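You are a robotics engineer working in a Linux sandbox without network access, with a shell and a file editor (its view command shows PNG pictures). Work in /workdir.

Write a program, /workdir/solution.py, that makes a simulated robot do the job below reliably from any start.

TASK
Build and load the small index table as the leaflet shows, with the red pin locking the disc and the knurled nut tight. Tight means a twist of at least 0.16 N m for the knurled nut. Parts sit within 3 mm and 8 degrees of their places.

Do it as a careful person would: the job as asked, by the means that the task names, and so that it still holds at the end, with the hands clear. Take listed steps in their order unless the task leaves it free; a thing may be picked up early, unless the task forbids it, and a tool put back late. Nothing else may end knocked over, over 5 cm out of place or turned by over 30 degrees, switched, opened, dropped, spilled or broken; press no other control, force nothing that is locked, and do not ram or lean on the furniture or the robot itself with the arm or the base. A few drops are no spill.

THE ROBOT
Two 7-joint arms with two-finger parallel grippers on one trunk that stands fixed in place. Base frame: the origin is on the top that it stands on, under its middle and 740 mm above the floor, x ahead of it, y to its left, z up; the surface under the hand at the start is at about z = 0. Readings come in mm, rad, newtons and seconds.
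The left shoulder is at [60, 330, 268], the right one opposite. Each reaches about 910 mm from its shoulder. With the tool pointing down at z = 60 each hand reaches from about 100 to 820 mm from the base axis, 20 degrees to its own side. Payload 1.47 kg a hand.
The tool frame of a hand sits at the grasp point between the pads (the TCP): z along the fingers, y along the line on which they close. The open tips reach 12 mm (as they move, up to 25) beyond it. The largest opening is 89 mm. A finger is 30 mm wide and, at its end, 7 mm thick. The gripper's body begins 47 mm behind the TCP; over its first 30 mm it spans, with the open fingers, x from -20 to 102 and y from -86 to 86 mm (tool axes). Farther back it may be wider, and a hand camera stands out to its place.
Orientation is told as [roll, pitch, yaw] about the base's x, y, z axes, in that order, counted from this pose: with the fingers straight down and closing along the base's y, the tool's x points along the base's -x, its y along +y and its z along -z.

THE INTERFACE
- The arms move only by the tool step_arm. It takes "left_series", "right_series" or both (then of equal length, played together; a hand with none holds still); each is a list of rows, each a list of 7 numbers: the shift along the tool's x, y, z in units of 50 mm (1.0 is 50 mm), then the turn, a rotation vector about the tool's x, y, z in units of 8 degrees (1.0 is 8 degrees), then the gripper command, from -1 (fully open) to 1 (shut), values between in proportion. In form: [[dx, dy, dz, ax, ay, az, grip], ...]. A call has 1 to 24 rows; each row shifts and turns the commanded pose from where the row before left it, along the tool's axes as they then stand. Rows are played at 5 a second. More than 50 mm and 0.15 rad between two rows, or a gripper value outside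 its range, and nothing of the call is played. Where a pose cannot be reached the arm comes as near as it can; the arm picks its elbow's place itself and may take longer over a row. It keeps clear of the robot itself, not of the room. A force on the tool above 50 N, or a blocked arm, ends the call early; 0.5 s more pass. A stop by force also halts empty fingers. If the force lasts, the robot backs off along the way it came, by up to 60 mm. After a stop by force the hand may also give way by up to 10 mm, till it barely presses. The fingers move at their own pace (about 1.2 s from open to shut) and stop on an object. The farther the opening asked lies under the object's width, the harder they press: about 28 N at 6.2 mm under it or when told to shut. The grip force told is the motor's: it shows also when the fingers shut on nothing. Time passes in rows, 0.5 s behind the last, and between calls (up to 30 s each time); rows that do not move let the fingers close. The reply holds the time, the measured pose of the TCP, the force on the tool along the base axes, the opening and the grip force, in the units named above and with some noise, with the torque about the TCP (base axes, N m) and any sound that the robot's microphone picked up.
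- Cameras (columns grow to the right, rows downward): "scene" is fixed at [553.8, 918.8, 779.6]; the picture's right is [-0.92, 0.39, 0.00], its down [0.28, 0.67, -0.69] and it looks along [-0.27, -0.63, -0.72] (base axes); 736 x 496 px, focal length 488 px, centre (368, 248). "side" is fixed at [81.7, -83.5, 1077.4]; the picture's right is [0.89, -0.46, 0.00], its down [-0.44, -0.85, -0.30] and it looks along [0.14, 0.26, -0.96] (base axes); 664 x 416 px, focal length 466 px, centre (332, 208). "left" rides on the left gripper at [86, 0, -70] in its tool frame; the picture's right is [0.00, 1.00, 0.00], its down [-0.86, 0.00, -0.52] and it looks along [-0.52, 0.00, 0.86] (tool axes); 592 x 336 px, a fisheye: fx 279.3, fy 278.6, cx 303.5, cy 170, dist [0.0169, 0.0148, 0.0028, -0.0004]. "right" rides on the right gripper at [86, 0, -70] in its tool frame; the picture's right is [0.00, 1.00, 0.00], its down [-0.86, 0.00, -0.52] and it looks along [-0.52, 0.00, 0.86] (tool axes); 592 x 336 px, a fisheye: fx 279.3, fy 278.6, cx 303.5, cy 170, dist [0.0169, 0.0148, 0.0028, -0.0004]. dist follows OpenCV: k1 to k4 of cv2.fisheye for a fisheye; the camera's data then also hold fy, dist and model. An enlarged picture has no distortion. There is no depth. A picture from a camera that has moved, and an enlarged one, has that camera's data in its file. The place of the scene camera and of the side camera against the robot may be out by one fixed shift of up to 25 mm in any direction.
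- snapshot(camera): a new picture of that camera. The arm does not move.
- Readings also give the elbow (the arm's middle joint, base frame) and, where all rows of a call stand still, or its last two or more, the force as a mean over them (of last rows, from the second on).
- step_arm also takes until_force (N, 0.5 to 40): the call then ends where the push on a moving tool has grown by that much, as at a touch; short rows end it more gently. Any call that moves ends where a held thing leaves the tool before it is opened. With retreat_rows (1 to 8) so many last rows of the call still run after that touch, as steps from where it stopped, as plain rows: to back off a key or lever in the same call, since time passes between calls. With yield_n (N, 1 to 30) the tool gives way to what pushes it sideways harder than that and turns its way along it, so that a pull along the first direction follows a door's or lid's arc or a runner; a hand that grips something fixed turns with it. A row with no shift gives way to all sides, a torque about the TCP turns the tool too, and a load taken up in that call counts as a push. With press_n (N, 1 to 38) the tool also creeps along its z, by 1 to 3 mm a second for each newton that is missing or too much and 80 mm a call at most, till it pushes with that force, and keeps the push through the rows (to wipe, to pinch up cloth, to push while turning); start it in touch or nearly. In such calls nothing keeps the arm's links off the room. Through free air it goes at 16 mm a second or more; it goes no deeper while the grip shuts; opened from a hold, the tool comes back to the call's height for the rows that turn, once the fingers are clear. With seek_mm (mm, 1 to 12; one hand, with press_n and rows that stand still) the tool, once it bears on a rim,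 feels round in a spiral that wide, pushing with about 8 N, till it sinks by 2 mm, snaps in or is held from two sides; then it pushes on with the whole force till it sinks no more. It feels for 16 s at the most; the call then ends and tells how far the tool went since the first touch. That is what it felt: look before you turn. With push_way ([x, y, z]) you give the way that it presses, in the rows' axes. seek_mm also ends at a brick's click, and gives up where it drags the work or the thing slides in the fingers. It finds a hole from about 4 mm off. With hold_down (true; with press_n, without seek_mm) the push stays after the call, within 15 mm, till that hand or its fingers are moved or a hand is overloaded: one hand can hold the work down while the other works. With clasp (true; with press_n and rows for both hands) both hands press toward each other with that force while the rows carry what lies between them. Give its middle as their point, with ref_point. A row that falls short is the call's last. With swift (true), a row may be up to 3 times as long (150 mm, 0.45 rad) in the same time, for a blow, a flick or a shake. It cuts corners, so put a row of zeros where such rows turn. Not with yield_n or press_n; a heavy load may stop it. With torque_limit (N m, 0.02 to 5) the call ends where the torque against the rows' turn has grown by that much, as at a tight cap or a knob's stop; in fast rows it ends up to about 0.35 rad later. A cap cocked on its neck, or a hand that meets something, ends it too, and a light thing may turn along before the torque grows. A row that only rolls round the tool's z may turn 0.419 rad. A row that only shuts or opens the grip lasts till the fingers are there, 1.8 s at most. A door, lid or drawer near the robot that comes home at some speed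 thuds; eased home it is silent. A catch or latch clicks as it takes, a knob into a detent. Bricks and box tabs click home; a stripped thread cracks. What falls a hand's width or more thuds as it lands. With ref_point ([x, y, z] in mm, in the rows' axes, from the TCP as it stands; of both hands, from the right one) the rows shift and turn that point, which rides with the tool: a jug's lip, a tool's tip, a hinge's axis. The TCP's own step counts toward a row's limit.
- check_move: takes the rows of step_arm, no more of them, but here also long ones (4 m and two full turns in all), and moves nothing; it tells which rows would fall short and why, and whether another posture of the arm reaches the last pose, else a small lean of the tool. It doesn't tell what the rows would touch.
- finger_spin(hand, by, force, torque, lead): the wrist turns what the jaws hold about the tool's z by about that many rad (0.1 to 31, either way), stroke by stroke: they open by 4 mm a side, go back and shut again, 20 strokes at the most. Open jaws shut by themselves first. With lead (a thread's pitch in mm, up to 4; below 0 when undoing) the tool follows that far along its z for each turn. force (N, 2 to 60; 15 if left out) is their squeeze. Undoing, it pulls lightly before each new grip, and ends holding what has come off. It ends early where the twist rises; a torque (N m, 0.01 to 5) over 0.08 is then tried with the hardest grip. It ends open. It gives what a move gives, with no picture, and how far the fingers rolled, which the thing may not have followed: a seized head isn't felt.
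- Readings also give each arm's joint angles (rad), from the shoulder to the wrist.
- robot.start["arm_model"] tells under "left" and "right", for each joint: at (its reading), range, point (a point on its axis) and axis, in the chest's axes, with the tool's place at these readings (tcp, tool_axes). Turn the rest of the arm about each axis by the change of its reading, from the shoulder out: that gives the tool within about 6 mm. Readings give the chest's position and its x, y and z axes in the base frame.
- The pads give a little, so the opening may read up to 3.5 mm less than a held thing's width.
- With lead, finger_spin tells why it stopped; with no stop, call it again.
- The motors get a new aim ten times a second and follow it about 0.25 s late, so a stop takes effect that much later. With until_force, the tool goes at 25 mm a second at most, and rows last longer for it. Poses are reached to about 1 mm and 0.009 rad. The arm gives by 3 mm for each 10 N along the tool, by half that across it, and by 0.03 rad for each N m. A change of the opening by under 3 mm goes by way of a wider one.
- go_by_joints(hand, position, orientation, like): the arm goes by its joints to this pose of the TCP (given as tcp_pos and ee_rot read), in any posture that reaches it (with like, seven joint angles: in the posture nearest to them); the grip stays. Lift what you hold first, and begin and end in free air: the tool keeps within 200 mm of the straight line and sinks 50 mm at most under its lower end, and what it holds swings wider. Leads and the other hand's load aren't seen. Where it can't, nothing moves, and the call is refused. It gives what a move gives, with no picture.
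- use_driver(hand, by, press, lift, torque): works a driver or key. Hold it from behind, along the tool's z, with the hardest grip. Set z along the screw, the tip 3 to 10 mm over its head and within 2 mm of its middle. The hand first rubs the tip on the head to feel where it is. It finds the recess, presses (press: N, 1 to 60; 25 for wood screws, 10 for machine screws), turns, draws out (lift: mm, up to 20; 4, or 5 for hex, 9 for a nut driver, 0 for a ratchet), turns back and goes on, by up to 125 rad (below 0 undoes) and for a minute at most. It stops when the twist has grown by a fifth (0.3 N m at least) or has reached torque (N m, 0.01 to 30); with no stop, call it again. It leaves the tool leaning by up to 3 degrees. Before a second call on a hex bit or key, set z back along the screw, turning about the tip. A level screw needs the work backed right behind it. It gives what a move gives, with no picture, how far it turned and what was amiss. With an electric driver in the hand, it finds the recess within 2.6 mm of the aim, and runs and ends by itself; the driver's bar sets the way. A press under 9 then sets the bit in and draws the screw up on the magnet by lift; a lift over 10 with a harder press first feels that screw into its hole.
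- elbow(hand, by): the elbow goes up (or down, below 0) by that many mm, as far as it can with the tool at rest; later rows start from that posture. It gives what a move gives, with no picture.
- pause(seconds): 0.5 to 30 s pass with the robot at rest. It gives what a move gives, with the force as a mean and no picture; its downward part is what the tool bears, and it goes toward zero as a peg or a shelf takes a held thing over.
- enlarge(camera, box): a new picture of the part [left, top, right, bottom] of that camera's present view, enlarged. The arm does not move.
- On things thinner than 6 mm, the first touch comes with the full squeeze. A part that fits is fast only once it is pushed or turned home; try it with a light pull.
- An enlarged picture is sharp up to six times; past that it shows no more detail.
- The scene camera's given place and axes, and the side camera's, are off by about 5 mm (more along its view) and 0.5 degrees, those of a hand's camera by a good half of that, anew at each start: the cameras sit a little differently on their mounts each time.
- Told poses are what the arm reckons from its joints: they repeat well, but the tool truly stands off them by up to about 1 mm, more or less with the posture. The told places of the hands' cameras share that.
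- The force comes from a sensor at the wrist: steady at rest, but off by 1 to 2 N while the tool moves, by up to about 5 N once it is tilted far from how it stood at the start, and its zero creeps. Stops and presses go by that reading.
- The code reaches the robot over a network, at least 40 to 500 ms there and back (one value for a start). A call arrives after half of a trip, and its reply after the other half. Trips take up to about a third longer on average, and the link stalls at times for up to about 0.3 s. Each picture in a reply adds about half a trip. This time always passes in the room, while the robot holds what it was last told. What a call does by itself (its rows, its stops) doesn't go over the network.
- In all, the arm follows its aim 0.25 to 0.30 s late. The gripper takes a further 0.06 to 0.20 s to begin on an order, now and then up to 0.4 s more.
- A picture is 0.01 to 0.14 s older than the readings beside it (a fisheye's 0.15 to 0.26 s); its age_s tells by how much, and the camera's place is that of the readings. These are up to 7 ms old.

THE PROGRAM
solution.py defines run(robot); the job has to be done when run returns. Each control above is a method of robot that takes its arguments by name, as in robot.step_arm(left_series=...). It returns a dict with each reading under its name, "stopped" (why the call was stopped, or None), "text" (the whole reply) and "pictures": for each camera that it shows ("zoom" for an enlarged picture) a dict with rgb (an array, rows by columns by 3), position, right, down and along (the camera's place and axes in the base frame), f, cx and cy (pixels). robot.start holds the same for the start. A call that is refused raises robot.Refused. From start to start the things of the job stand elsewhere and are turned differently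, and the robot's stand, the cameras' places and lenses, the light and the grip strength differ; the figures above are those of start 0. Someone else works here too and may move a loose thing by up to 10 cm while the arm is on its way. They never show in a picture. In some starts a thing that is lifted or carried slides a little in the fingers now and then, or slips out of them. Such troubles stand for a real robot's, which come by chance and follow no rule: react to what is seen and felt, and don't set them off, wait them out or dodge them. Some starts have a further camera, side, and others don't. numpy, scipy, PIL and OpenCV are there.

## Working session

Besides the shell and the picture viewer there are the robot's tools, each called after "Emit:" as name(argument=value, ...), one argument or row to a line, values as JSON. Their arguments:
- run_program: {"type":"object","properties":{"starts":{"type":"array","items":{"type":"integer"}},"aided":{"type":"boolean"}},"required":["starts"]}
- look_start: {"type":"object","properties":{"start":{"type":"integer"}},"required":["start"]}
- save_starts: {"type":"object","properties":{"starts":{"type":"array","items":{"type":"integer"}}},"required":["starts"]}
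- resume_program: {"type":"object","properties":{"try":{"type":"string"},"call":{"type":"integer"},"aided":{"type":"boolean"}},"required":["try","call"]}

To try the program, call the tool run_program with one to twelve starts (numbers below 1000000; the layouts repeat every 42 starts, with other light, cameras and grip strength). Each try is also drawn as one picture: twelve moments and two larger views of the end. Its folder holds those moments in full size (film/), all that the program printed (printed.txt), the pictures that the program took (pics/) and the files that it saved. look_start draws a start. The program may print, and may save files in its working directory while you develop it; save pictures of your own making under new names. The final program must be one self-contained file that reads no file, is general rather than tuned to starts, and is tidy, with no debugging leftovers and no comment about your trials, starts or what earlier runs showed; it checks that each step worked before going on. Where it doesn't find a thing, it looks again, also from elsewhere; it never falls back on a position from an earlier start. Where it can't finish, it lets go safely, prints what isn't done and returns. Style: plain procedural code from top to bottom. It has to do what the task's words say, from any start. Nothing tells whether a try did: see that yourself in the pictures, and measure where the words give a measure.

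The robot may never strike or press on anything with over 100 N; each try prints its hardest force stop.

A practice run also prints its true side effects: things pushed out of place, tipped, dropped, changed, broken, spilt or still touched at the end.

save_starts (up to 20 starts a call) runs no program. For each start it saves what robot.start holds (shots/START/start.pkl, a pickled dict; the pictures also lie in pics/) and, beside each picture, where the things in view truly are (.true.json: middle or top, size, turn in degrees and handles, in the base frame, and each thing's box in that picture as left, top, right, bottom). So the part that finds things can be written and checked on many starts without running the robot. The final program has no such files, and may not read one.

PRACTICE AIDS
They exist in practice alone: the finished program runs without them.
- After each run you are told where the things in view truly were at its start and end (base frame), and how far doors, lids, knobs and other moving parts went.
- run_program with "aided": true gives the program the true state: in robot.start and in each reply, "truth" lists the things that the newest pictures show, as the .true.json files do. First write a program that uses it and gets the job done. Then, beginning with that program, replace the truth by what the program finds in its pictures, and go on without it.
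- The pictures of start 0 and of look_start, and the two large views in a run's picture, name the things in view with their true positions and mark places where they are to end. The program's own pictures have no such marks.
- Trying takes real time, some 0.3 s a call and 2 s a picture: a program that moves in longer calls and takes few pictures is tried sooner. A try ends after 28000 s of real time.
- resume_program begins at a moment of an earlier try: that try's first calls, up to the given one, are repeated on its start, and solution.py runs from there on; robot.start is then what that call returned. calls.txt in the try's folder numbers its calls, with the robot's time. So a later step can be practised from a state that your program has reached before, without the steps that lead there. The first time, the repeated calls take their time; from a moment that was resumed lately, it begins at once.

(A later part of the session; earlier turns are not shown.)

Emit:
run_program(
  starts=[210,212,214,216,217,218,219,220,222,225,226,228],
)

```text
start 210: the program ran to its end; ended at 3119 s after 1432 calls; force stops 0; side effects: none; picture: runs/032_start210/film.png
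truly, at the start (base frame, mm): index table base middle [305.0, 205.0, 66.0], turned -90.0 degrees; thrust bearing middle [182.0, 396.0, 7.0], turned -13.0 degrees; spindle spacer middle [193.0, 538.0, 8.0], turned 15.0 degrees; lock block middle [432.0, 362.0, 10.0], turned 153.0 degrees; lock bush middle [170.0, 251.0, 11.0], turned -140.0 degrees; index disc middle [402.0, 498.0, 11.0], turned 99.0 degrees; hub cover middle [356.0, 669.0, 5.0], turned -11.0 degrees; nest block middle [85.0, 99.0, 7.0], turned 67.0 degrees; test piece middle [122.0, -22.0, 11.0], turned 121.0 degrees; nest block middle [313.0, -6.0, 7.0], turned 152.0 degrees; test piece middle [395.0, -22.0, 11.0], turned 70.0 degrees; nest block middle [474.0, 203.0, 7.0], turned 131.0 degrees; test piece middle [394.0, -150.0, 11.0], turned -62.0 degrees; nest block middle [117.0, 179.0, 7.0], turned 9.0 degrees; test piece middle [230.0, -55.0, 11.0], turned 59.0 degrees; sensor arm middle [479.0, 105.0, 13.0], turned 116.0 degrees
truly, at the end (base frame, mm): index table base middle [305.0, 205.0, 66.0], turned -90.0 degrees; thrust bearing middle [117.0, 322.0, 7.0], turned -11.0 degrees; spindle spacer middle [193.0, 538.0, 8.0], turned 15.0 degrees; lock block middle [255.0, 175.0, 25.0], turned 90.0 degrees; lock bush middle [170.0, 251.0, 11.0], turned -140.0 degrees; index disc middle [402.0, 498.0, 11.0], turned 99.0 degrees; hub cover middle [356.0, 669.0, 5.0], turned -11.0 degrees; nest block middle [85.0, 99.0, 7.0], turned 67.0 degrees; test piece middle [122.0, -22.0, 11.0], turned 121.0 degrees; nest block middle [313.0, -6.0, 7.0], turned 152.0 degrees; test piece middle [395.0, -22.0, 11.0], turned 70.0 degrees; nest block middle [474.0, 203.0, 7.0], turned 131.0 degrees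; test piece middle [394.0, -150.0, 11.0], turned -62.0 degrees; nest block middle [117.0, 179.0, 7.0], turned 9.0 degrees; test piece middle [230.0, -55.0, 11.0], turned 59.0 degrees; sensor arm middle [479.0, 105.0, 13.0], turned 116.0 degrees
done 1 tries 16 real 3932

start 212: the program ran to its end; ended at 3378 s after 1582 calls; force stops 0; side effects: none; picture: runs/032_start212/film.png
truly, at the start (base frame, mm): index table base middle [305.0, -45.0, 66.0], turned -90.0 degrees; thrust bearing middle [469.0, -4.0, 7.0], turned -85.0 degrees; spindle spacer middle [43.0, 120.0, 8.0], turned -128.0 degrees; lock block middle [199.0, 306.0, 10.0], turned -175.0 degrees; lock bush middle [364.0, 398.0, 11.0], turned -39.0 degrees; index disc middle [368.0, 238.0, 11.0], turned -2.0 degrees; hub cover middle [145.0, 418.0, 5.0], turned 135.0 degrees; nest block middle [460.0, -239.0, 7.0], turned 2.0 degrees; test piece middle [148.0, -75.0, 11.0], turned 170.0 degrees; nest block middle [159.0, 14.0, 7.0], turned -102.0 degrees; test piece middle [477.0, -439.0, 11.0], turned -144.0 degrees; nest block middle [219.0, -312.0, 7.0], turned 100.0 degrees; test piece middle [299.0, -341.0, 11.0], turned -15.0 degrees; nest block middle [554.0, -399.0, 7.0], turned -85.0 degrees; test piece middle [338.0, -419.0, 11.0], turned -149.0 degrees; sensor arm middle [369.0, -289.0, 13.0], turned 91.0 degrees
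truly, at the end (base frame, mm): index table base middle [305.0, -45.0, 66.0], turned -90.0 degrees; thrust bearing middle [305.0, -25.0, 22.0], turned -100.0 degrees; spindle spacer middle [305.0, -25.0, 37.0], turned 155.0 degrees; lock block middle [256.0, -75.0, 25.0], turned 0.0 degrees; lock bush middle [256.0, -75.0, 32.0], turned -67.0 degrees; index disc middle [305.0, -25.0, 56.0], turned 90.0 degrees; hub cover middle [305.0, -25.0, 72.0], turned 45.0 degrees; nest block middle [361.0, -25.0, 60.0], turned -89.0 degrees; test piece middle [139.0, 55.0, 10.0], turned -151.0 degrees; nest block middle [306.0, -81.0, 59.0], turned -180.0 degrees; test piece middle [477.0, -439.0, 11.0], turned -144.0 degrees; nest block middle [305.0, 31.0, 60.0], turned -179.0 degrees; test piece middle [299.0, -341.0, 11.0], turned -15.0 degrees; nest block middle [250.0, -25.0, 60.0], turned -90.0 degrees; test piece middle [338.0, -419.0, 11.0], turned -149.0 degrees; sensor arm middle [369.0, -289.0, 13.0], turned 91.0 degrees
done 12 tries 42 real 4576

start 214: the program ran to its end; ended at 3563 s after 1723 calls; force stops 0; side effects: none; picture: runs/032_start214/film.png
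truly, at the start (base frame, mm): index table base middle [234.0, 103.0, 66.0], turned 23.0 degrees; thrust bearing middle [65.0, 449.0, 7.0], turned -36.0 degrees; spindle spacer middle [488.0, 499.0, 8.0], turned 11.0 degrees; lock block middle [154.0, 395.0, 10.0], turned 3.0 degrees; lock bush middle [276.0, 405.0, 11.0], turned -104.0 degrees; index disc middle [390.0, 351.0, 11.0], turned 179.0 degrees; hub cover middle [253.0, 291.0, 5.0], turned -120.0 degrees; nest block middle [60.0, -120.0, 7.0], turned 107.0 degrees; test piece middle [381.0, -56.0, 11.0], turned -112.0 degrees; nest block middle [286.0, -83.0, 7.0], turned -8.0 degrees; test piece middle [554.0, -129.0, 11.0], turned 125.0 degrees; nest block middle [436.0, -15.0, 7.0], turned -2.0 degrees; test piece middle [428.0, 227.0, 11.0], turned -15.0 degrees; nest block middle [358.0, -128.0, 7.0], turned -17.0 degrees; test piece middle [451.0, -105.0, 11.0], turned -136.0 degrees; sensor arm middle [428.0, 55.0, 13.0], turned -26.0 degrees
truly, at the end (base frame, mm): index table base middle [234.0, 103.0, 66.0], turned 23.0 degrees; thrust bearing middle [215.0, 94.0, 22.0], turned 108.0 degrees; spindle spacer middle [216.0, 94.0, 37.0], turned 70.0 degrees; lock block middle [280.0, 68.0, 25.0], turned -67.0 degrees; lock bush middle [280.0, 68.0, 32.0], turned 91.0 degrees; index disc middle [215.0, 94.0, 56.0], turned -157.0 degrees; hub cover middle [215.0, 95.0, 72.0], turned -173.0 degrees; nest block middle [164.0, 72.0, 60.0], turned 113.0 degrees; test piece middle [266.0, 117.0, 71.0], turned 113.0 degrees; nest block middle [266.0, 117.0, 59.0], turned 113.0 degrees; test piece middle [164.0, 71.0, 71.0], turned -67.0 degrees; nest block middle [193.0, 145.0, 60.0], turned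 23.0 degrees; test piece middle [237.0, 42.0, 71.0], turned -156.0 degrees; nest block middle [237.0, 43.0, 59.0], turned 24.0 degrees; test piece middle [193.0, 145.0, 71.0], turned 23.0 degrees; sensor arm middle [293.0, 128.0, 117.0], turned 23.0 degrees
done 18 tries 41 real 5382

start 216: the program ran to its end; ended at 1525 s after 806 calls; force stops 0; side effects: none; picture: runs/032_start216/film.png
truly, at the start (base frame, mm): index table base middle [305.0, 105.0, 66.0], turned -90.0 degrees; thrust bearing middle [186.0, 310.0, 7.0], turned -13.0 degrees; spindle spacer middle [421.0, 106.0, 8.0], turned -69.0 degrees; lock block middle [471.0, 198.0, 10.0], turned 20.0 degrees; lock bush middle [304.0, 460.0, 11.0], turned -94.0 degrees; index disc middle [379.0, 334.0, 11.0], turned -83.0 degrees; hub cover middle [317.0, 548.0, 5.0], turned 7.0 degrees; nest block middle [128.0, 79.0, 7.0], turned -84.0 degrees; test piece middle [357.0, -217.0, 11.0], turned 161.0 degrees; nest block middle [359.0, -285.0, 7.0], turned 120.0 degrees; test piece middle [300.0, -221.0, 11.0], turned 35.0 degrees; nest block middle [170.0, -176.0, 7.0], turned 110.0 degrees; test piece middle [254.0, -78.0, 11.0], turned 123.0 degrees; nest block middle [136.0, 3.0, 7.0], turned -151.0 degrees; test piece middle [346.0, -55.0, 11.0], turned 19.0 degrees; sensor arm middle [640.0, -207.0, 13.0], turned -170.0 degrees
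truly, at the end (base frame, mm): index table base middle [305.0, 105.0, 66.0], turned -90.0 degrees; thrust bearing middle [305.0, 125.0, 22.0], turned -151.0 degrees; spindle spacer middle [305.0, 125.0, 37.0], turned 157.0 degrees; lock block middle [255.0, 76.0, 25.0], turned 0.0 degrees; lock bush middle [255.0, 76.0, 32.0], turned 157.0 degrees; index disc middle [305.0, 125.0, 56.0], turned -180.0 degrees; hub cover middle [317.0, 548.0, 5.0], turned 7.0 degrees; nest block middle [128.0, 79.0, 7.0], turned -84.0 degrees; test piece middle [357.0, -217.0, 11.0], turned 161.0 degrees; nest block middle [359.0, -285.0, 7.0], turned 120.0 degrees; test piece middle [300.0, -221.0, 11.0], turned 35.0 degrees; nest block middle [170.0, -176.0, 7.0], turned 110.0 degrees; test piece middle [254.0, -78.0, 11.0], turned 123.0 degrees; nest block middle [136.0, 3.0, 7.0], turned -151.0 degrees; test piece middle [346.0, -55.0, 11.0], turned 19.0 degrees; sensor arm middle [640.0, -207.0, 13.0], turned -170.0 degrees
done 5 tries 23 real 2156

start 217: the program ran to its end; ended at 2027 s after 1008 calls; force stops 0; side effects: none; picture: runs/032_start217/film.png
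truly, at the start (base frame, mm): index table base middle [221.0, -19.0, 66.0], turned 127.0 degrees; thrust bearing middle [29.0, 91.0, 7.0], turned 151.0 degrees; spindle spacer middle [231.0, 384.0, 8.0], turned 8.0 degrees; lock block middle [211.0, 219.0, 10.0], turned -81.0 degrees; lock bush middle [164.0, 284.0, 11.0], turned -141.0 degrees; index disc middle [372.0, 246.0, 11.0], turned -81.0 degrees; hub cover middle [327.0, 446.0, 5.0], turned -29.0 degrees; nest block middle [264.0, -204.0, 7.0], turned 85.0 degrees; test piece middle [159.0, -226.0, 11.0], turned 146.0 degrees; nest block middle [440.0, -13.0, 7.0], turned 171.0 degrees; test piece middle [502.0, -301.0, 11.0], turned 138.0 degrees; nest block middle [223.0, -313.0, 7.0], turned -44.0 degrees; test piece middle [498.0, -119.0, 11.0], turned 110.0 degrees; nest block middle [304.0, -294.0, 7.0], turned -31.0 degrees; test piece middle [384.0, -234.0, 11.0], turned 98.0 degrees; sensor arm middle [431.0, -153.0, 13.0], turned 107.0 degrees
truly, at the end (base frame, mm): index table base middle [221.0, -19.0, 66.0], turned 127.0 degrees; thrust bearing middle [233.0, -35.0, 22.0], turned -68.0 degrees; spindle spacer middle [234.0, -35.0, 37.0], turned -106.0 degrees; lock block middle [244.0, 34.0, 25.0], turned 37.0 degrees; lock bush middle [244.0, 34.0, 32.0], turned -120.0 degrees; index disc middle [234.0, -35.0, 56.0], turned 35.0 degrees; hub cover middle [233.0, -35.0, 72.0], turned 5.0 degrees; nest block middle [202.0, 10.0, 59.0], turned -144.0 degrees; test piece middle [202.0, 10.0, 71.0], turned 37.0 degrees; nest block middle [266.0, -81.0, 60.0], turned 36.0 degrees; test piece middle [278.0, -2.0, 71.0], turned 126.0 degrees; nest block middle [188.0, -68.0, 60.0], turned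 -54.0 degrees; test piece middle [265.0, -82.0, 71.0], turned -144.0 degrees; nest block middle [279.0, -3.0, 59.0], turned -54.0 degrees; test piece middle [188.0, -68.0, 71.0], turned -54.0 degrees; sensor arm middle [183.0, 32.0, 117.0], turned 127.0 degrees
done 18 tries 34 real 3066

start 218: the program ran to its end; ended at 3194 s after 1384 calls; force stops 0; side effects: none; picture: runs/032_start218/film.png
truly, at the start (base frame, mm): index table base middle [305.0, 8.0, 66.0], turned -95.0 degrees; thrust bearing middle [479.0, 386.0, 7.0], turned 99.0 degrees; spindle spacer middle [428.0, 70.0, 8.0], turned 21.0 degrees; lock block middle [220.0, 244.0, 10.0], turned -115.0 degrees; lock bush middle [154.0, 181.0, 11.0], turned -114.0 degrees; index disc middle [404.0, 245.0, 11.0], turned -83.0 degrees; hub cover middle [587.0, 403.0, 5.0], turned 50.0 degrees; nest block middle [356.0, -153.0, 7.0], turned 74.0 degrees; test piece middle [255.0, 180.0, 11.0], turned -41.0 degrees; nest block middle [341.0, -329.0, 7.0], turned -45.0 degrees; test piece middle [459.0, -116.0, 11.0], turned -42.0 degrees; nest block middle [96.0, -67.0, 7.0], turned -91.0 degrees; test piece middle [253.0, -216.0, 11.0], turned -49.0 degrees; nest block middle [544.0, -389.0, 7.0], turned -157.0 degrees; test piece middle [356.0, -258.0, 11.0], turned -33.0 degrees; sensor arm middle [161.0, -301.0, 13.0], turned -60.0 degrees
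truly, at the end (base frame, mm): index table base middle [305.0, 8.0, 66.0], turned -95.0 degrees; thrust bearing middle [308.0, 28.0, 22.0], turned 18.0 degrees; spindle spacer middle [307.0, 28.0, 37.0], turned -28.0 degrees; lock block middle [253.0, -17.0, 25.0], turned 85.0 degrees; lock bush middle [253.0, -16.0, 32.0], turned -163.0 degrees; index disc middle [307.0, 28.0, 56.0], turned 174.0 degrees; hub cover middle [307.0, 28.0, 72.0], turned -47.0 degrees; nest block middle [301.0, -27.0, 59.0], turned -6.0 degrees; test piece middle [364.0, 23.0, 71.0], turned 83.0 degrees; nest block middle [313.0, 85.0, 60.0], turned -6.0 degrees; test piece middle [300.0, -26.0, 71.0], turned -6.0 degrees; nest block middle [363.0, 22.0, 60.0], turned 84.0 degrees; test piece middle [313.0, 85.0, 71.0], turned -7.0 degrees; nest block middle [251.0, 35.0, 59.0], turned -96.0 degrees; test piece middle [251.0, 36.0, 71.0], turned 84.0 degrees; sensor arm middle [300.0, -55.0, 117.0], turned -95.0 degrees
done 17 tries 35 real 4561

start 219: the program ran to its end; ended at 4278 s after 1880 calls; force stops 0; side effects: none; picture: runs/032_start219/film.png
truly, at the start (base frame, mm): index table base middle [321.0, -88.0, 66.0], turned -87.0 degrees; thrust bearing middle [244.0, 388.0, 7.0], turned 3.0 degrees; spindle spacer middle [227.0, 209.0, 8.0], turned -10.0 degrees; lock block middle [93.0, 40.0, 10.0], turned 50.0 degrees; lock bush middle [111.0, -12.0, 11.0], turned -38.0 degrees; index disc middle [381.0, 145.0, 11.0], turned -85.0 degrees; hub cover middle [507.0, 303.0, 5.0], turned -36.0 degrees; nest block middle [228.0, -271.0, 7.0], turned 75.0 degrees; test piece middle [180.0, -63.0, 11.0], turned -9.0 degrees; nest block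 middle [433.0, -256.0, 7.0], turned -123.0 degrees; test piece middle [545.0, -319.0, 11.0], turned -144.0 degrees; nest block middle [469.0, -56.0, 7.0], turned 85.0 degrees; test piece middle [289.0, -377.0, 11.0], turned -114.0 degrees; nest block middle [345.0, -263.0, 7.0], turned 152.0 degrees; test piece middle [53.0, -245.0, 11.0], turned 69.0 degrees; sensor arm middle [380.0, -441.0, 13.0], turned 150.0 degrees
truly, at the end (base frame, mm): index table base middle [321.0, -88.0, 66.0], turned -87.0 degrees; thrust bearing middle [320.0, -69.0, 22.0], turned 42.0 degrees; spindle spacer middle [320.0, -69.0, 37.0], turned -159.0 degrees; lock block middle [274.0, -121.0, 25.0], turned 3.0 degrees; lock bush middle [274.0, -121.0, 32.0], turned 24.0 degrees; index disc middle [320.0, -69.0, 56.0], turned 4.0 degrees; hub cover middle [320.0, -68.0, 72.0], turned -120.0 degrees; nest block middle [264.0, -72.0, 59.0], turned -86.0 degrees; test piece middle [325.0, -124.0, 71.0], turned 4.0 degrees; nest block middle [317.0, -12.0, 60.0], turned 4.0 degrees; test piece middle [377.0, -64.0, 71.0], turned -86.0 degrees; nest block middle [377.0, -65.0, 60.0], turned -86.0 degrees; test piece middle [264.0, -72.0, 71.0], turned -86.0 degrees; nest block middle [325.0, -124.0, 59.0], turned -176.0 degrees; test piece middle [317.0, -12.0, 71.0], turned 5.0 degrees; sensor arm middle [313.0, -156.0, 51.0], turned -165.0 degrees
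done 16 tries 45 real 5891

start 220: the program ran to its end; ended at 2080 s after 952 calls; force stops 0; side effects: none; picture: runs/032_start220/film.png
truly, at the start (base frame, mm): index table base middle [286.0, 231.0, 66.0], turned 179.0 degrees; thrust bearing middle [135.0, 425.0, 7.0], turned -151.0 degrees; spindle spacer middle [111.0, 525.0, 8.0], turned 94.0 degrees; lock block middle [348.0, 632.0, 10.0], turned -75.0 degrees; lock bush middle [458.0, 176.0, 11.0], turned -177.0 degrees; index disc middle [400.0, 449.0, 11.0], turned -77.0 degrees; hub cover middle [308.0, 705.0, 5.0], turned 80.0 degrees; nest block middle [237.0, -7.0, 7.0], turned -12.0 degrees; test piece middle [430.0, 234.0, 11.0], turned 99.0 degrees; nest block middle [148.0, -47.0, 7.0], turned -41.0 degrees; test piece middle [427.0, 106.0, 11.0], turned 53.0 degrees; nest block middle [282.0, -87.0, 7.0], turned -155.0 degrees; test piece middle [362.0, -150.0, 11.0], turned -168.0 degrees; nest block middle [620.0, -117.0, 7.0], turned -125.0 degrees; test piece middle [538.0, -44.0, 11.0], turned -140.0 degrees; sensor arm middle [380.0, 23.0, 13.0], turned 16.0 degrees
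truly, at the end (base frame, mm): index table base middle [286.0, 231.0, 66.0], turned 179.0 degrees; thrust bearing middle [306.0, 231.0, 22.0], turned 42.0 degrees; spindle spacer middle [307.0, 230.0, 37.0], turned -55.0 degrees; lock block middle [258.0, 281.0, 25.0], turned -91.0 degrees; lock bush middle [258.0, 280.0, 32.0], turned 21.0 degrees; index disc middle [307.0, 230.0, 56.0], turned 88.0 degrees; hub cover middle [306.0, 230.0, 72.0], turned 78.0 degrees; nest block middle [250.0, 231.0, 59.0], turned 88.0 degrees; test piece middle [250.0, 231.0, 71.0], turned 88.0 degrees; nest block middle [363.0, 229.0, 60.0], turned 88.0 degrees; test piece middle [305.0, 173.0, 71.0], turned 178.0 degrees; nest block middle [305.0, 174.0, 60.0], turned 178.0 degrees; test piece middle [309.0, 286.0, 71.0], turned -1.0 degrees; nest block middle [308.0, 286.0, 60.0], turned 178.0 degrees; test piece middle [363.0, 229.0, 71.0], turned -92.0 degrees; sensor arm middle [222.0, 232.0, 117.0], turned 179.0 degrees
done 18 tries 32 real 3268

start 222: the program ran to its end; ended at 3575 s after 1641 calls; force stops 0; side effects: none; picture: runs/032_start222/film.png
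truly, at the start (base frame, mm): index table base middle [254.0, 204.0, 66.0], turned -101.0 degrees; thrust bearing middle [413.0, 213.0, 7.0], turned -80.0 degrees; spindle spacer middle [382.0, 429.0, 8.0], turned 88.0 degrees; lock block middle [67.0, 455.0, 10.0], turned -19.0 degrees; lock bush middle [330.0, 394.0, 11.0], turned -53.0 degrees; index disc middle [527.0, 576.0, 11.0], turned -79.0 degrees; hub cover middle [167.0, 549.0, 5.0], turned -168.0 degrees; nest block middle [99.0, -93.0, 7.0], turned -44.0 degrees; test piece middle [477.0, -169.0, 11.0], turned -24.0 degrees; nest block middle [106.0, 63.0, 7.0], turned -180.0 degrees; test piece middle [425.0, 127.0, 11.0], turned 48.0 degrees; nest block middle [357.0, 25.0, 7.0], turned -170.0 degrees; test piece middle [217.0, -98.0, 11.0], turned -41.0 degrees; nest block middle [282.0, -110.0, 7.0], turned -95.0 degrees; test piece middle [413.0, -161.0, 11.0], turned 28.0 degrees; sensor arm middle [456.0, 353.0, 13.0], turned -130.0 degrees
truly, at the end (base frame, mm): index table base middle [254.0, 204.0, 66.0], turned -101.0 degrees; thrust bearing middle [258.0, 224.0, 22.0], turned -18.0 degrees; spindle spacer middle [258.0, 224.0, 37.0], turned 102.0 degrees; lock block middle [200.0, 185.0, 25.0], turned -11.0 degrees; lock bush middle [200.0, 184.0, 32.0], turned 56.0 degrees; index disc middle [258.0, 224.0, 56.0], turned 170.0 degrees; hub cover middle [258.0, 224.0, 72.0], turned 17.0 degrees; nest block middle [202.0, 234.0, 59.0], turned 80.0 degrees; test piece middle [202.0, 234.0, 71.0], turned 80.0 degrees; nest block middle [248.0, 169.0, 59.0], turned -10.0 degrees; test piece middle [248.0, 169.0, 71.0], turned 170.0 degrees; nest block middle [313.0, 213.0, 60.0],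 turned -100.0 degrees; test piece middle [314.0, 214.0, 71.0], turned 80.0 degrees; nest block middle [269.0, 279.0, 60.0], turned 170.0 degrees; test piece middle [269.0, 278.0, 71.0], turned 171.0 degrees; sensor arm middle [241.0, 142.0, 117.0], turned -101.0 degrees
done 17 tries 38 real 5117

start 225: the program ran to its end; ended at 4214 s after 1743 calls; force stops 0; side effects: none; picture: runs/032_start225/film.png
truly, at the start (base frame, mm): index table base middle [250.0, -113.0, 66.0], turned -16.0 degrees; thrust bearing middle [156.0, 64.0, 7.0], turned -93.0 degrees; spindle spacer middle [280.0, 77.0, 8.0], turned 51.0 degrees; lock block middle [288.0, 408.0, 10.0], turned 97.0 degrees; lock bush middle [525.0, 336.0, 11.0], turned 40.0 degrees; index disc middle [350.0, 215.0, 11.0], turned 165.0 degrees; hub cover middle [198.0, 261.0, 5.0], turned 173.0 degrees; nest block middle [207.0, -396.0, 7.0], turned 17.0 degrees; test piece middle [344.0, -244.0, 11.0], turned -18.0 degrees; nest block middle [212.0, -307.0, 7.0], turned 84.0 degrees; test piece middle [578.0, -375.0, 11.0], turned -39.0 degrees; nest block middle [415.0, -263.0, 7.0], turned 127.0 degrees; test piece middle [508.0, -381.0, 11.0], turned -34.0 degrees; nest block middle [544.0, -462.0, 7.0], turned -20.0 degrees; test piece middle [558.0, -298.0, 11.0], turned 118.0 degrees; sensor arm middle [317.0, -289.0, 13.0], turned -5.0 degrees
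truly, at the end (base frame, mm): index table base middle [250.0, -113.0, 66.0], turned -16.0 degrees; thrust bearing middle [231.0, -108.0, 22.0], turned -43.0 degrees; spindle spacer middle [231.0, -108.0, 37.0], turned -146.0 degrees; lock block middle [265.0, -168.0, 25.0], turned 74.0 degrees; lock bush middle [265.0, -168.0, 32.0], turned -53.0 degrees; index disc middle [230.0, -108.0, 56.0], turned -15.0 degrees; hub cover middle [231.0, -107.0, 72.0], turned -142.0 degrees; nest block middle [176.0, -93.0, 60.0], turned 76.0 degrees; test piece middle [285.0, -121.0, 71.0], turned 74.0 degrees; nest block middle [245.0, -53.0, 60.0], turned 165.0 degrees; test piece middle [215.0, -161.0, 71.0], turned 165.0 degrees; nest block middle [285.0, -121.0, 59.0], turned -105.0 degrees; test piece middle [177.0, -93.0, 71.0], turned 76.0 degrees; nest block middle [216.0, -161.0, 60.0], turned 165.0 degrees; test piece middle [245.0, -52.0, 71.0], turned 165.0 degrees; sensor arm middle [317.0, -155.0, 55.0], turned -20.0 degrees
done 16 tries 32 real 5451

start 226: the program ran to its end; ended at 3519 s after 1594 calls; force stops 0; side effects: ix nest0 on the floor; picture: runs/032_start226/film.png
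truly, at the start (base frame, mm): index table base middle [284.0, 21.0, 66.0], turned -85.0 degrees; thrust bearing middle [74.0, 136.0, 7.0], turned 39.0 degrees; spindle spacer middle [102.0, -9.0, 8.0], turned -175.0 degrees; lock block middle [221.0, 195.0, 10.0], turned 122.0 degrees; lock bush middle [359.0, 183.0, 11.0], turned -63.0 degrees; index disc middle [411.0, 445.0, 11.0], turned 89.0 degrees; hub cover middle [294.0, 307.0, 5.0], turned -166.0 degrees; nest block middle [313.0, -312.0, 7.0], turned 24.0 degrees; test piece middle [197.0, -283.0, 11.0], turned 74.0 degrees; nest block middle [106.0, -98.0, 7.0], turned 96.0 degrees; test piece middle [412.0, -139.0, 11.0], turned 130.0 degrees; nest block middle [130.0, -239.0, 7.0], turned -20.0 degrees; test piece middle [411.0, 122.0, 11.0], turned -150.0 degrees; nest block middle [163.0, -162.0, 7.0], turned 9.0 degrees; test piece middle [521.0, -255.0, 11.0], turned 22.0 degrees; sensor arm middle [452.0, -50.0, 13.0], turned -94.0 degrees
truly, at the end (base frame, mm): index table base middle [283.0, 21.0, 66.0], turned -85.0 degrees; thrust bearing middle [282.0, 41.0, 22.0], turned 45.0 degrees; spindle spacer middle [282.0, 41.0, 37.0], turned -146.0 degrees; lock block middle [237.0, -13.0, 25.0], turned 5.0 degrees; lock bush middle [237.0, -13.0, 32.0], turned -152.0 degrees; index disc middle [282.0, 41.0, 56.0], turned -85.0 degrees; hub cover middle [282.0, 41.0, 72.0], turned -93.0 degrees; nest block middle [108.0, -1191.0, -715.0], turned -120.0 degrees; test piece middle [278.0, 96.0, 71.0], turned 5.0 degrees; nest block middle [338.0, 46.0, 59.0], turned -85.0 degrees; test piece middle [376.0, -237.0, 10.0], turned -157.0 degrees; nest block middle [277.0, 97.0, 59.0], turned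 -175.0 degrees; test piece middle [231.0, 35.0, 64.0], turned 94.0 degrees; nest block middle [286.0, -14.0, 60.0], turned -175.0 degrees; test piece middle [338.0, 45.0, 71.0], turned -86.0 degrees; sensor arm middle [289.0, -43.0, 117.0], turned -85.0 degrees
done 18 tries 52 real 4998

start 228: the program ran to its end; ended at 2589 s after 1266 calls; force stops 0; side effects: none; picture: runs/032_start228/film.png
truly, at the start (base frame, mm): index table base middle [280.0, 252.0, 66.0], turned 1.0 degrees; thrust bearing middle [279.0, 395.0, 7.0], turned 156.0 degrees; spindle spacer middle [30.0, 436.0, 8.0], turned -168.0 degrees; lock block middle [326.0, 700.0, 10.0], turned 49.0 degrees; lock bush middle [217.0, 457.0, 11.0], turned 15.0 degrees; index disc middle [92.0, 695.0, 11.0], turned 86.0 degrees; hub cover middle [256.0, 710.0, 5.0], turned 43.0 degrees; nest block middle [592.0, 11.0, 7.0], turned 101.0 degrees; test piece middle [96.0, -69.0, 11.0], turned 109.0 degrees; nest block middle [51.0, 113.0, 7.0], turned 0.0 degrees; test piece middle [202.0, -82.0, 11.0], turned 54.0 degrees; nest block middle [167.0, 402.0, 7.0], turned -98.0 degrees; test piece middle [222.0, 47.0, 11.0], turned 101.0 degrees; nest block middle [52.0, 201.0, 7.0], turned -120.0 degrees; test piece middle [400.0, 71.0, 11.0], turned -169.0 degrees; sensor arm middle [312.0, -90.0, 13.0], turned 179.0 degrees
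truly, at the end (base frame, mm): index table base middle [280.0, 252.0, 66.0], turned 1.0 degrees; thrust bearing middle [260.0, 252.0, 22.0], turned -111.0 degrees; spindle spacer middle [260.0, 251.0, 37.0], turned -126.0 degrees; lock block middle [310.0, 203.0, 25.0], turned -89.0 degrees; lock bush middle [310.0, 203.0, 32.0], turned -36.0 degrees; index disc middle [260.0, 251.0, 56.0], turned -89.0 degrees; hub cover middle [260.0, 251.0, 72.0], turned -1.0 degrees; nest block middle [260.0, 195.0, 59.0], turned -179.0 degrees; test piece middle [260.0, 195.0, 71.0], turned 0.0 degrees; nest block middle [203.0, 251.0, 60.0], turned -89.0 degrees; test piece middle [203.0, 251.0, 71.0], turned -89.0 degrees; nest block middle [315.0, 252.0, 59.0], turned -89.0 degrees; test piece middle [259.0, 307.0, 71.0], turned 1.0 degrees; nest block middle [259.0, 307.0, 60.0], turned -179.0 degrees; test piece middle [315.0, 252.0, 71.0], turned -89.0 degrees; sensor arm middle [344.0, 253.0, 117.0], turned 1.0 degrees
done 18 tries 39 real 3948
```

```bash
cd /workdir && ./tr.sh 032 2>&1 | head -80; cat tr.sh sg.sh dr.sh
```

```text
# 032_start210:  short, |77 lock block: SLIP, insert, su, |127 thrust bearing: take, su, noplan, su, noplan, su, size_up, su, size_up, su, size_up, su, size_up, su, size_up, size_up, size_up, su, size_up, su, size_up, su, size_up, su, size_up, su, size_up, su, size_up, su, size_up, su, size_up, su, size_up, su, take, su, size_up, su, take, su, take, su, take, su, take, su, take, su, take, su, take, size_up, size_up, su, size_up, su, size_up, su, size_up, su, size_up, su, size_up, su, size_up, su, size_up, su, size_up, su, size_up, su, size_up, su, take, size_up, su, size_up, su, size_up, su, size_up, su, size
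# 032_start212:  |129 lock bush: SLIP, insert, su, su, |232 index disc: take, su, |337 knurled nut: SLIP, insert, su, take, su, su, |460 nest block: SLIP, is_seated, su, take, su, take, su, size_up, su, |639 test piece: SLIP, insert, su, size_up, su, size_up, su, size_up, su, size_up, su, size_up, su, size_up, su, size_up, su, size_up, su, su, size_up, su, su, size_up, su, su, size_up, su, su, su, su, su, su, su, size_up, su, su, su, size_up, su, su, su, su, size_up, su, su, su, size_up, su, su, su, size_up, su, size_up, su, size_up, su, size_up, short, su, su,
# 032_start214:  |159 spindle spacer: SLIP, insert, su, take, su, take, su, |294 red pin: SLIP, insert, su, su, |383 hub cover: SLIP, insert, su, take, su, take, su, size_up, su, take, short, su, size_up, su, su, |577 knurled nut: short, SLIP, insert, su, |638 nest block: SLIP, insert, su, short, short, |784 test piece: SLIP, insert, su, size_up, su, size_up, su, size_up, su, size_up, su, size_up, su, size_up, su, size_up, su, size_up, su, size_up, su, size_up, su, size_up, su, noplan, noplan, short, noplan, su, noplan, su, size_up, su, size_up, su, size_up, su, size_up, su, size_up, su, noplan, su, size_up, 
# 032_start216:  |76 lock block: SLIP, insert, su, su, |164 thrust bearing: SLIP, insert, su, |221 lock bush: SLIP, insert, su, su, |306 spindle spacer: SLIP, insert, su, su, |389 index disc: SLIP, insert, su, su, |484 red pin: take, su, SLIP, insert, su, size_up, su, noplan, su, noplan, look_again, su, noplan, su, noplan, su, size_up, look_again,
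# 032_start217:  |92 thrust bearing: short, take, short, insert, short, take, take, su, |267 spindle spacer: SLIP, insert, su, |375 red pin: SLIP, insert, su, |443 hub cover: SLIP, insert, su, |520 knurled nut: SLIP, insert, su, su, short, su, |654 nest block: SLIP, insert, su, su, |804 test piece: SLIP, insert, su, short, |964 sensor : SLIP, insert, su,
# 032_start218:  short, |134 lock bush: SLIP, insert, su, take, su, su, su, |363 knurled nut: SLIP, insert, su, |421 nest block: SLIP, insert, su, short, take, su, |592 test piece: SLIP, insert, su, |722 sensor arm: SLIP, insert, su, |779 sensor : SLIP, insert, su, size_up, su, noplan, su, noplan, su, size_up, su, size_up, su, size_up, su, size_up, look_again, su, size_up, su, size_up, su, size_up, su, size_up, su, noplan, su, noplan, su, size_up, su, size_up, su, size_up, su, size_up, su, size_up, su, size_up, su, size_up, su, size_up, su, size_up, su, noplan, su, size_up, su, size_up, look_again,
# 032_start219:  |68 lock block: take, take, su, SLIP, insert, short, su, |188 thrust bearing: SLIP, insert, su, |252 lock bush: SLIP, insert, su, su, su, short, SLIP, insert, su, su, |442 spindle spacer: SLIP, insert, su, |503 index disc: SLIP, insert, su, su, |610 red pin: SLIP, insert, su, |795 nest block: SLIP, su, |960 sensor arm: SLIP, is_seated, su, noplan, su, size_up, su, noplan, su, noplan, su, size_up, su, size_up, look_again, su, size_up, su, size_up, su, size_up, su, size_up, su, size_up, su, size_up, su, size_up, su, size_up, su, size_up, su, size_up, su, size_up, su, size_up, su, size_up, su, s
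# 032_start220:  |119 lock bush: take, take, su, |182 spindle spacer: SLIP, insert, su, |268 red pin: SLIP, insert, su, su, |352 hub cover: SLIP, insert, su, size_up, su, su, |454 knurled nut: SLIP, insert, su, take, su, su, su, |580 nest block: SLIP, insert, su, |702 test piece: SLIP, insert, su, su, su, su, |901 sensor : take, su,
# 032_start222:  |94 lock block: SLIP, insert, su, |153 thrust bearing: SLIP, insert, su, |210 lock bush: SLIP, insert, su, |272 spindle spacer: SLIP, insert, su, |331 index disc: SLIP, insert, su, su, |426 red pin: SLIP, insert, su, su, |946 nest block: short, su, |1076 test piece: short, take, short, short, |1120 sensor arm: SLIP, insert, su, su, |1203 sensor : SLIP, insert, su, size_up, su, take, su, take, su, take, su, size_up, su, size_up, look_again, su, noplan, su, size_up, su, size_up, look_again,
# 032_start225:  |77 lock block: SLIP, insert, su, short, SLIP, su, su, su, |235 thrust bearing: SLIP, insert, su, |296 lock bush: SLIP, insert, su, |355 spindle spacer: SLIP, insert, su, |420 index disc: SLIP, insert, su, su, |506 red pin: SLIP, insert, su, su, |851 sensor arm: SLIP, insert, su, size_up, su, size_up, su, size_up, su, size_up, su, size_up, su, size_up, su, size_up, su, size_up, su, size_up, su, size_up, su, size_up, su, size_up, su, size_up, su, size_up, su, size_up, su, size_up, su, size_up, su, size_up, su, size_up, su, size_up, su, size_up, su, size_up, su, size_up, su, size_up, look_again
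# 032_start226:  |115 lock bush: take, su, |168 spindle spacer: SLIP, insert, su, |280 red pin: SLIP, insert, su, |350 hub cover: SLIP, insert, su, |423 knurled nut: SLIP, insert, su, su, su, su, |555 nest block: SLIP, insert, su, su, short, short, take, |730 test piece: SLIP, insert, su, take, su, take, su, noplan, noplan, noplan, noplan, su, take, su, short, take, su, take, su, short, take, su, take, su, take, su, take, su, take, su, take, su, take, su, size_up, su, size_up, su, size_up, su, take, su, size_up, su, size_up, su, size_up, su, size_up, su, insert, su, size_up, su, insert, su, insert, su, insert
# 032_start228:  |68 lock block: SLIP, insert, su, |125 thrust bearing: SLIP, insert, su, |185 lock bush: SLIP, insert, su, short, su, |273 spindle spacer: SLIP, insert, su, |332 index disc: short, SLIP, insert, su, |414 red pin: SLIP, insert, su, |470 hub cover: REFUSED go_by_joints, |506 knurled nut: short, SLIP, insert, su, |562 nest block: short, take, short, SLIP, insert, su, |838 sensor arm: SLIP, insert, su, SLIP, su, size_up, su, size_up, su, size_up, su, size_up, su, size_up, su, take, su, su, short, SLIP, insert, su, |1052 sensor : take, su, size_up, su, insert, su, su, size_up, su, size_up, su, siz
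#!/bin/bash
for d in /workdir/runs/$1*; do echo "# $(basename $d): $(awk '/ == /{k=$5" "$6} /FAIL|NONE|SHORT|REFUSED|slipped|pose_in/{t=$3" "$4; if(/slipped/)t="SLIP"; if(/SHORT/)t="short"; if(/NONE/)t="noplan"; if(/pose_in/)t="su"; if(k!=l){printf " |%s %s:",substr($1,2),k; l=k}; printf " %s,",t}' $d/log.txt | sed 's/FAIL //g' | cut -c1-${W:-600})"; done
#!/bin/bash
awk -v a=$2 -v b=$3 '{n=substr($1,2)+0} n>=a && n<=b' /workdir/runs/$1*/log.txt | grep -v -e 'check:' -e 'as much as' -e 'trust' | sed -E -e 's/^\[([0-9]+) [0-9]+s\]/\1/' -e 's/ +/ /g' -e 's/\[ /[/g' -e 's/\.([] ])/\1/g' | cut -c1-${W:-170}
#!/bin/bash
# dr.sh RUN : digest of the troubles
for d in /workdir/runs/$1*; do echo "# $(basename $d)"; awk '/== /{if($4!=k){k=$4;on=0};h=$0} /INJ|slipped|FAIL|NONE|SHORT|REFUSED|Error/{on=1} on&&/INJ|slipped|FAIL|NONE|SHORT|REFUSED|Error|Fitted|size_up|pose_in|plan |is_seated/{print} /END/{print}' $d/log.txt | grep -v -e 'FAIL insert' -e 'slipped' | sed -E -e 's/^\[([0-9]+) [0-9]+s\]/\1/' -e 's/ +/ /g' -e 's/\[ /[/g' -e 's/\.([] ])/\1/g' -e 's/ held=\[[^]]*\]//' -e 's/ c=[0-9.]+//g' -e 's/relay=False //' -e 's/=True//' -e 's/PRINT //' -e 's/INJECTED drop/DROP/' -e 's/ base \[.*//' -e 's/(pick|drop) \[[-0-9]+ [-0-9]+ [-0-9]+ ([-0-9]+)\]/\2/g' -e 's/(find_closely|is_seated) (v[0-9]+) [a-z]+ ([0-9.]+) \[.*\] \[.*/\1 \2 \3/' -e 's/ to \[.*\] lean/ to lean/'| awk -v a=${A:-0} '$1>=a' | head -${N:-40}; done
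```

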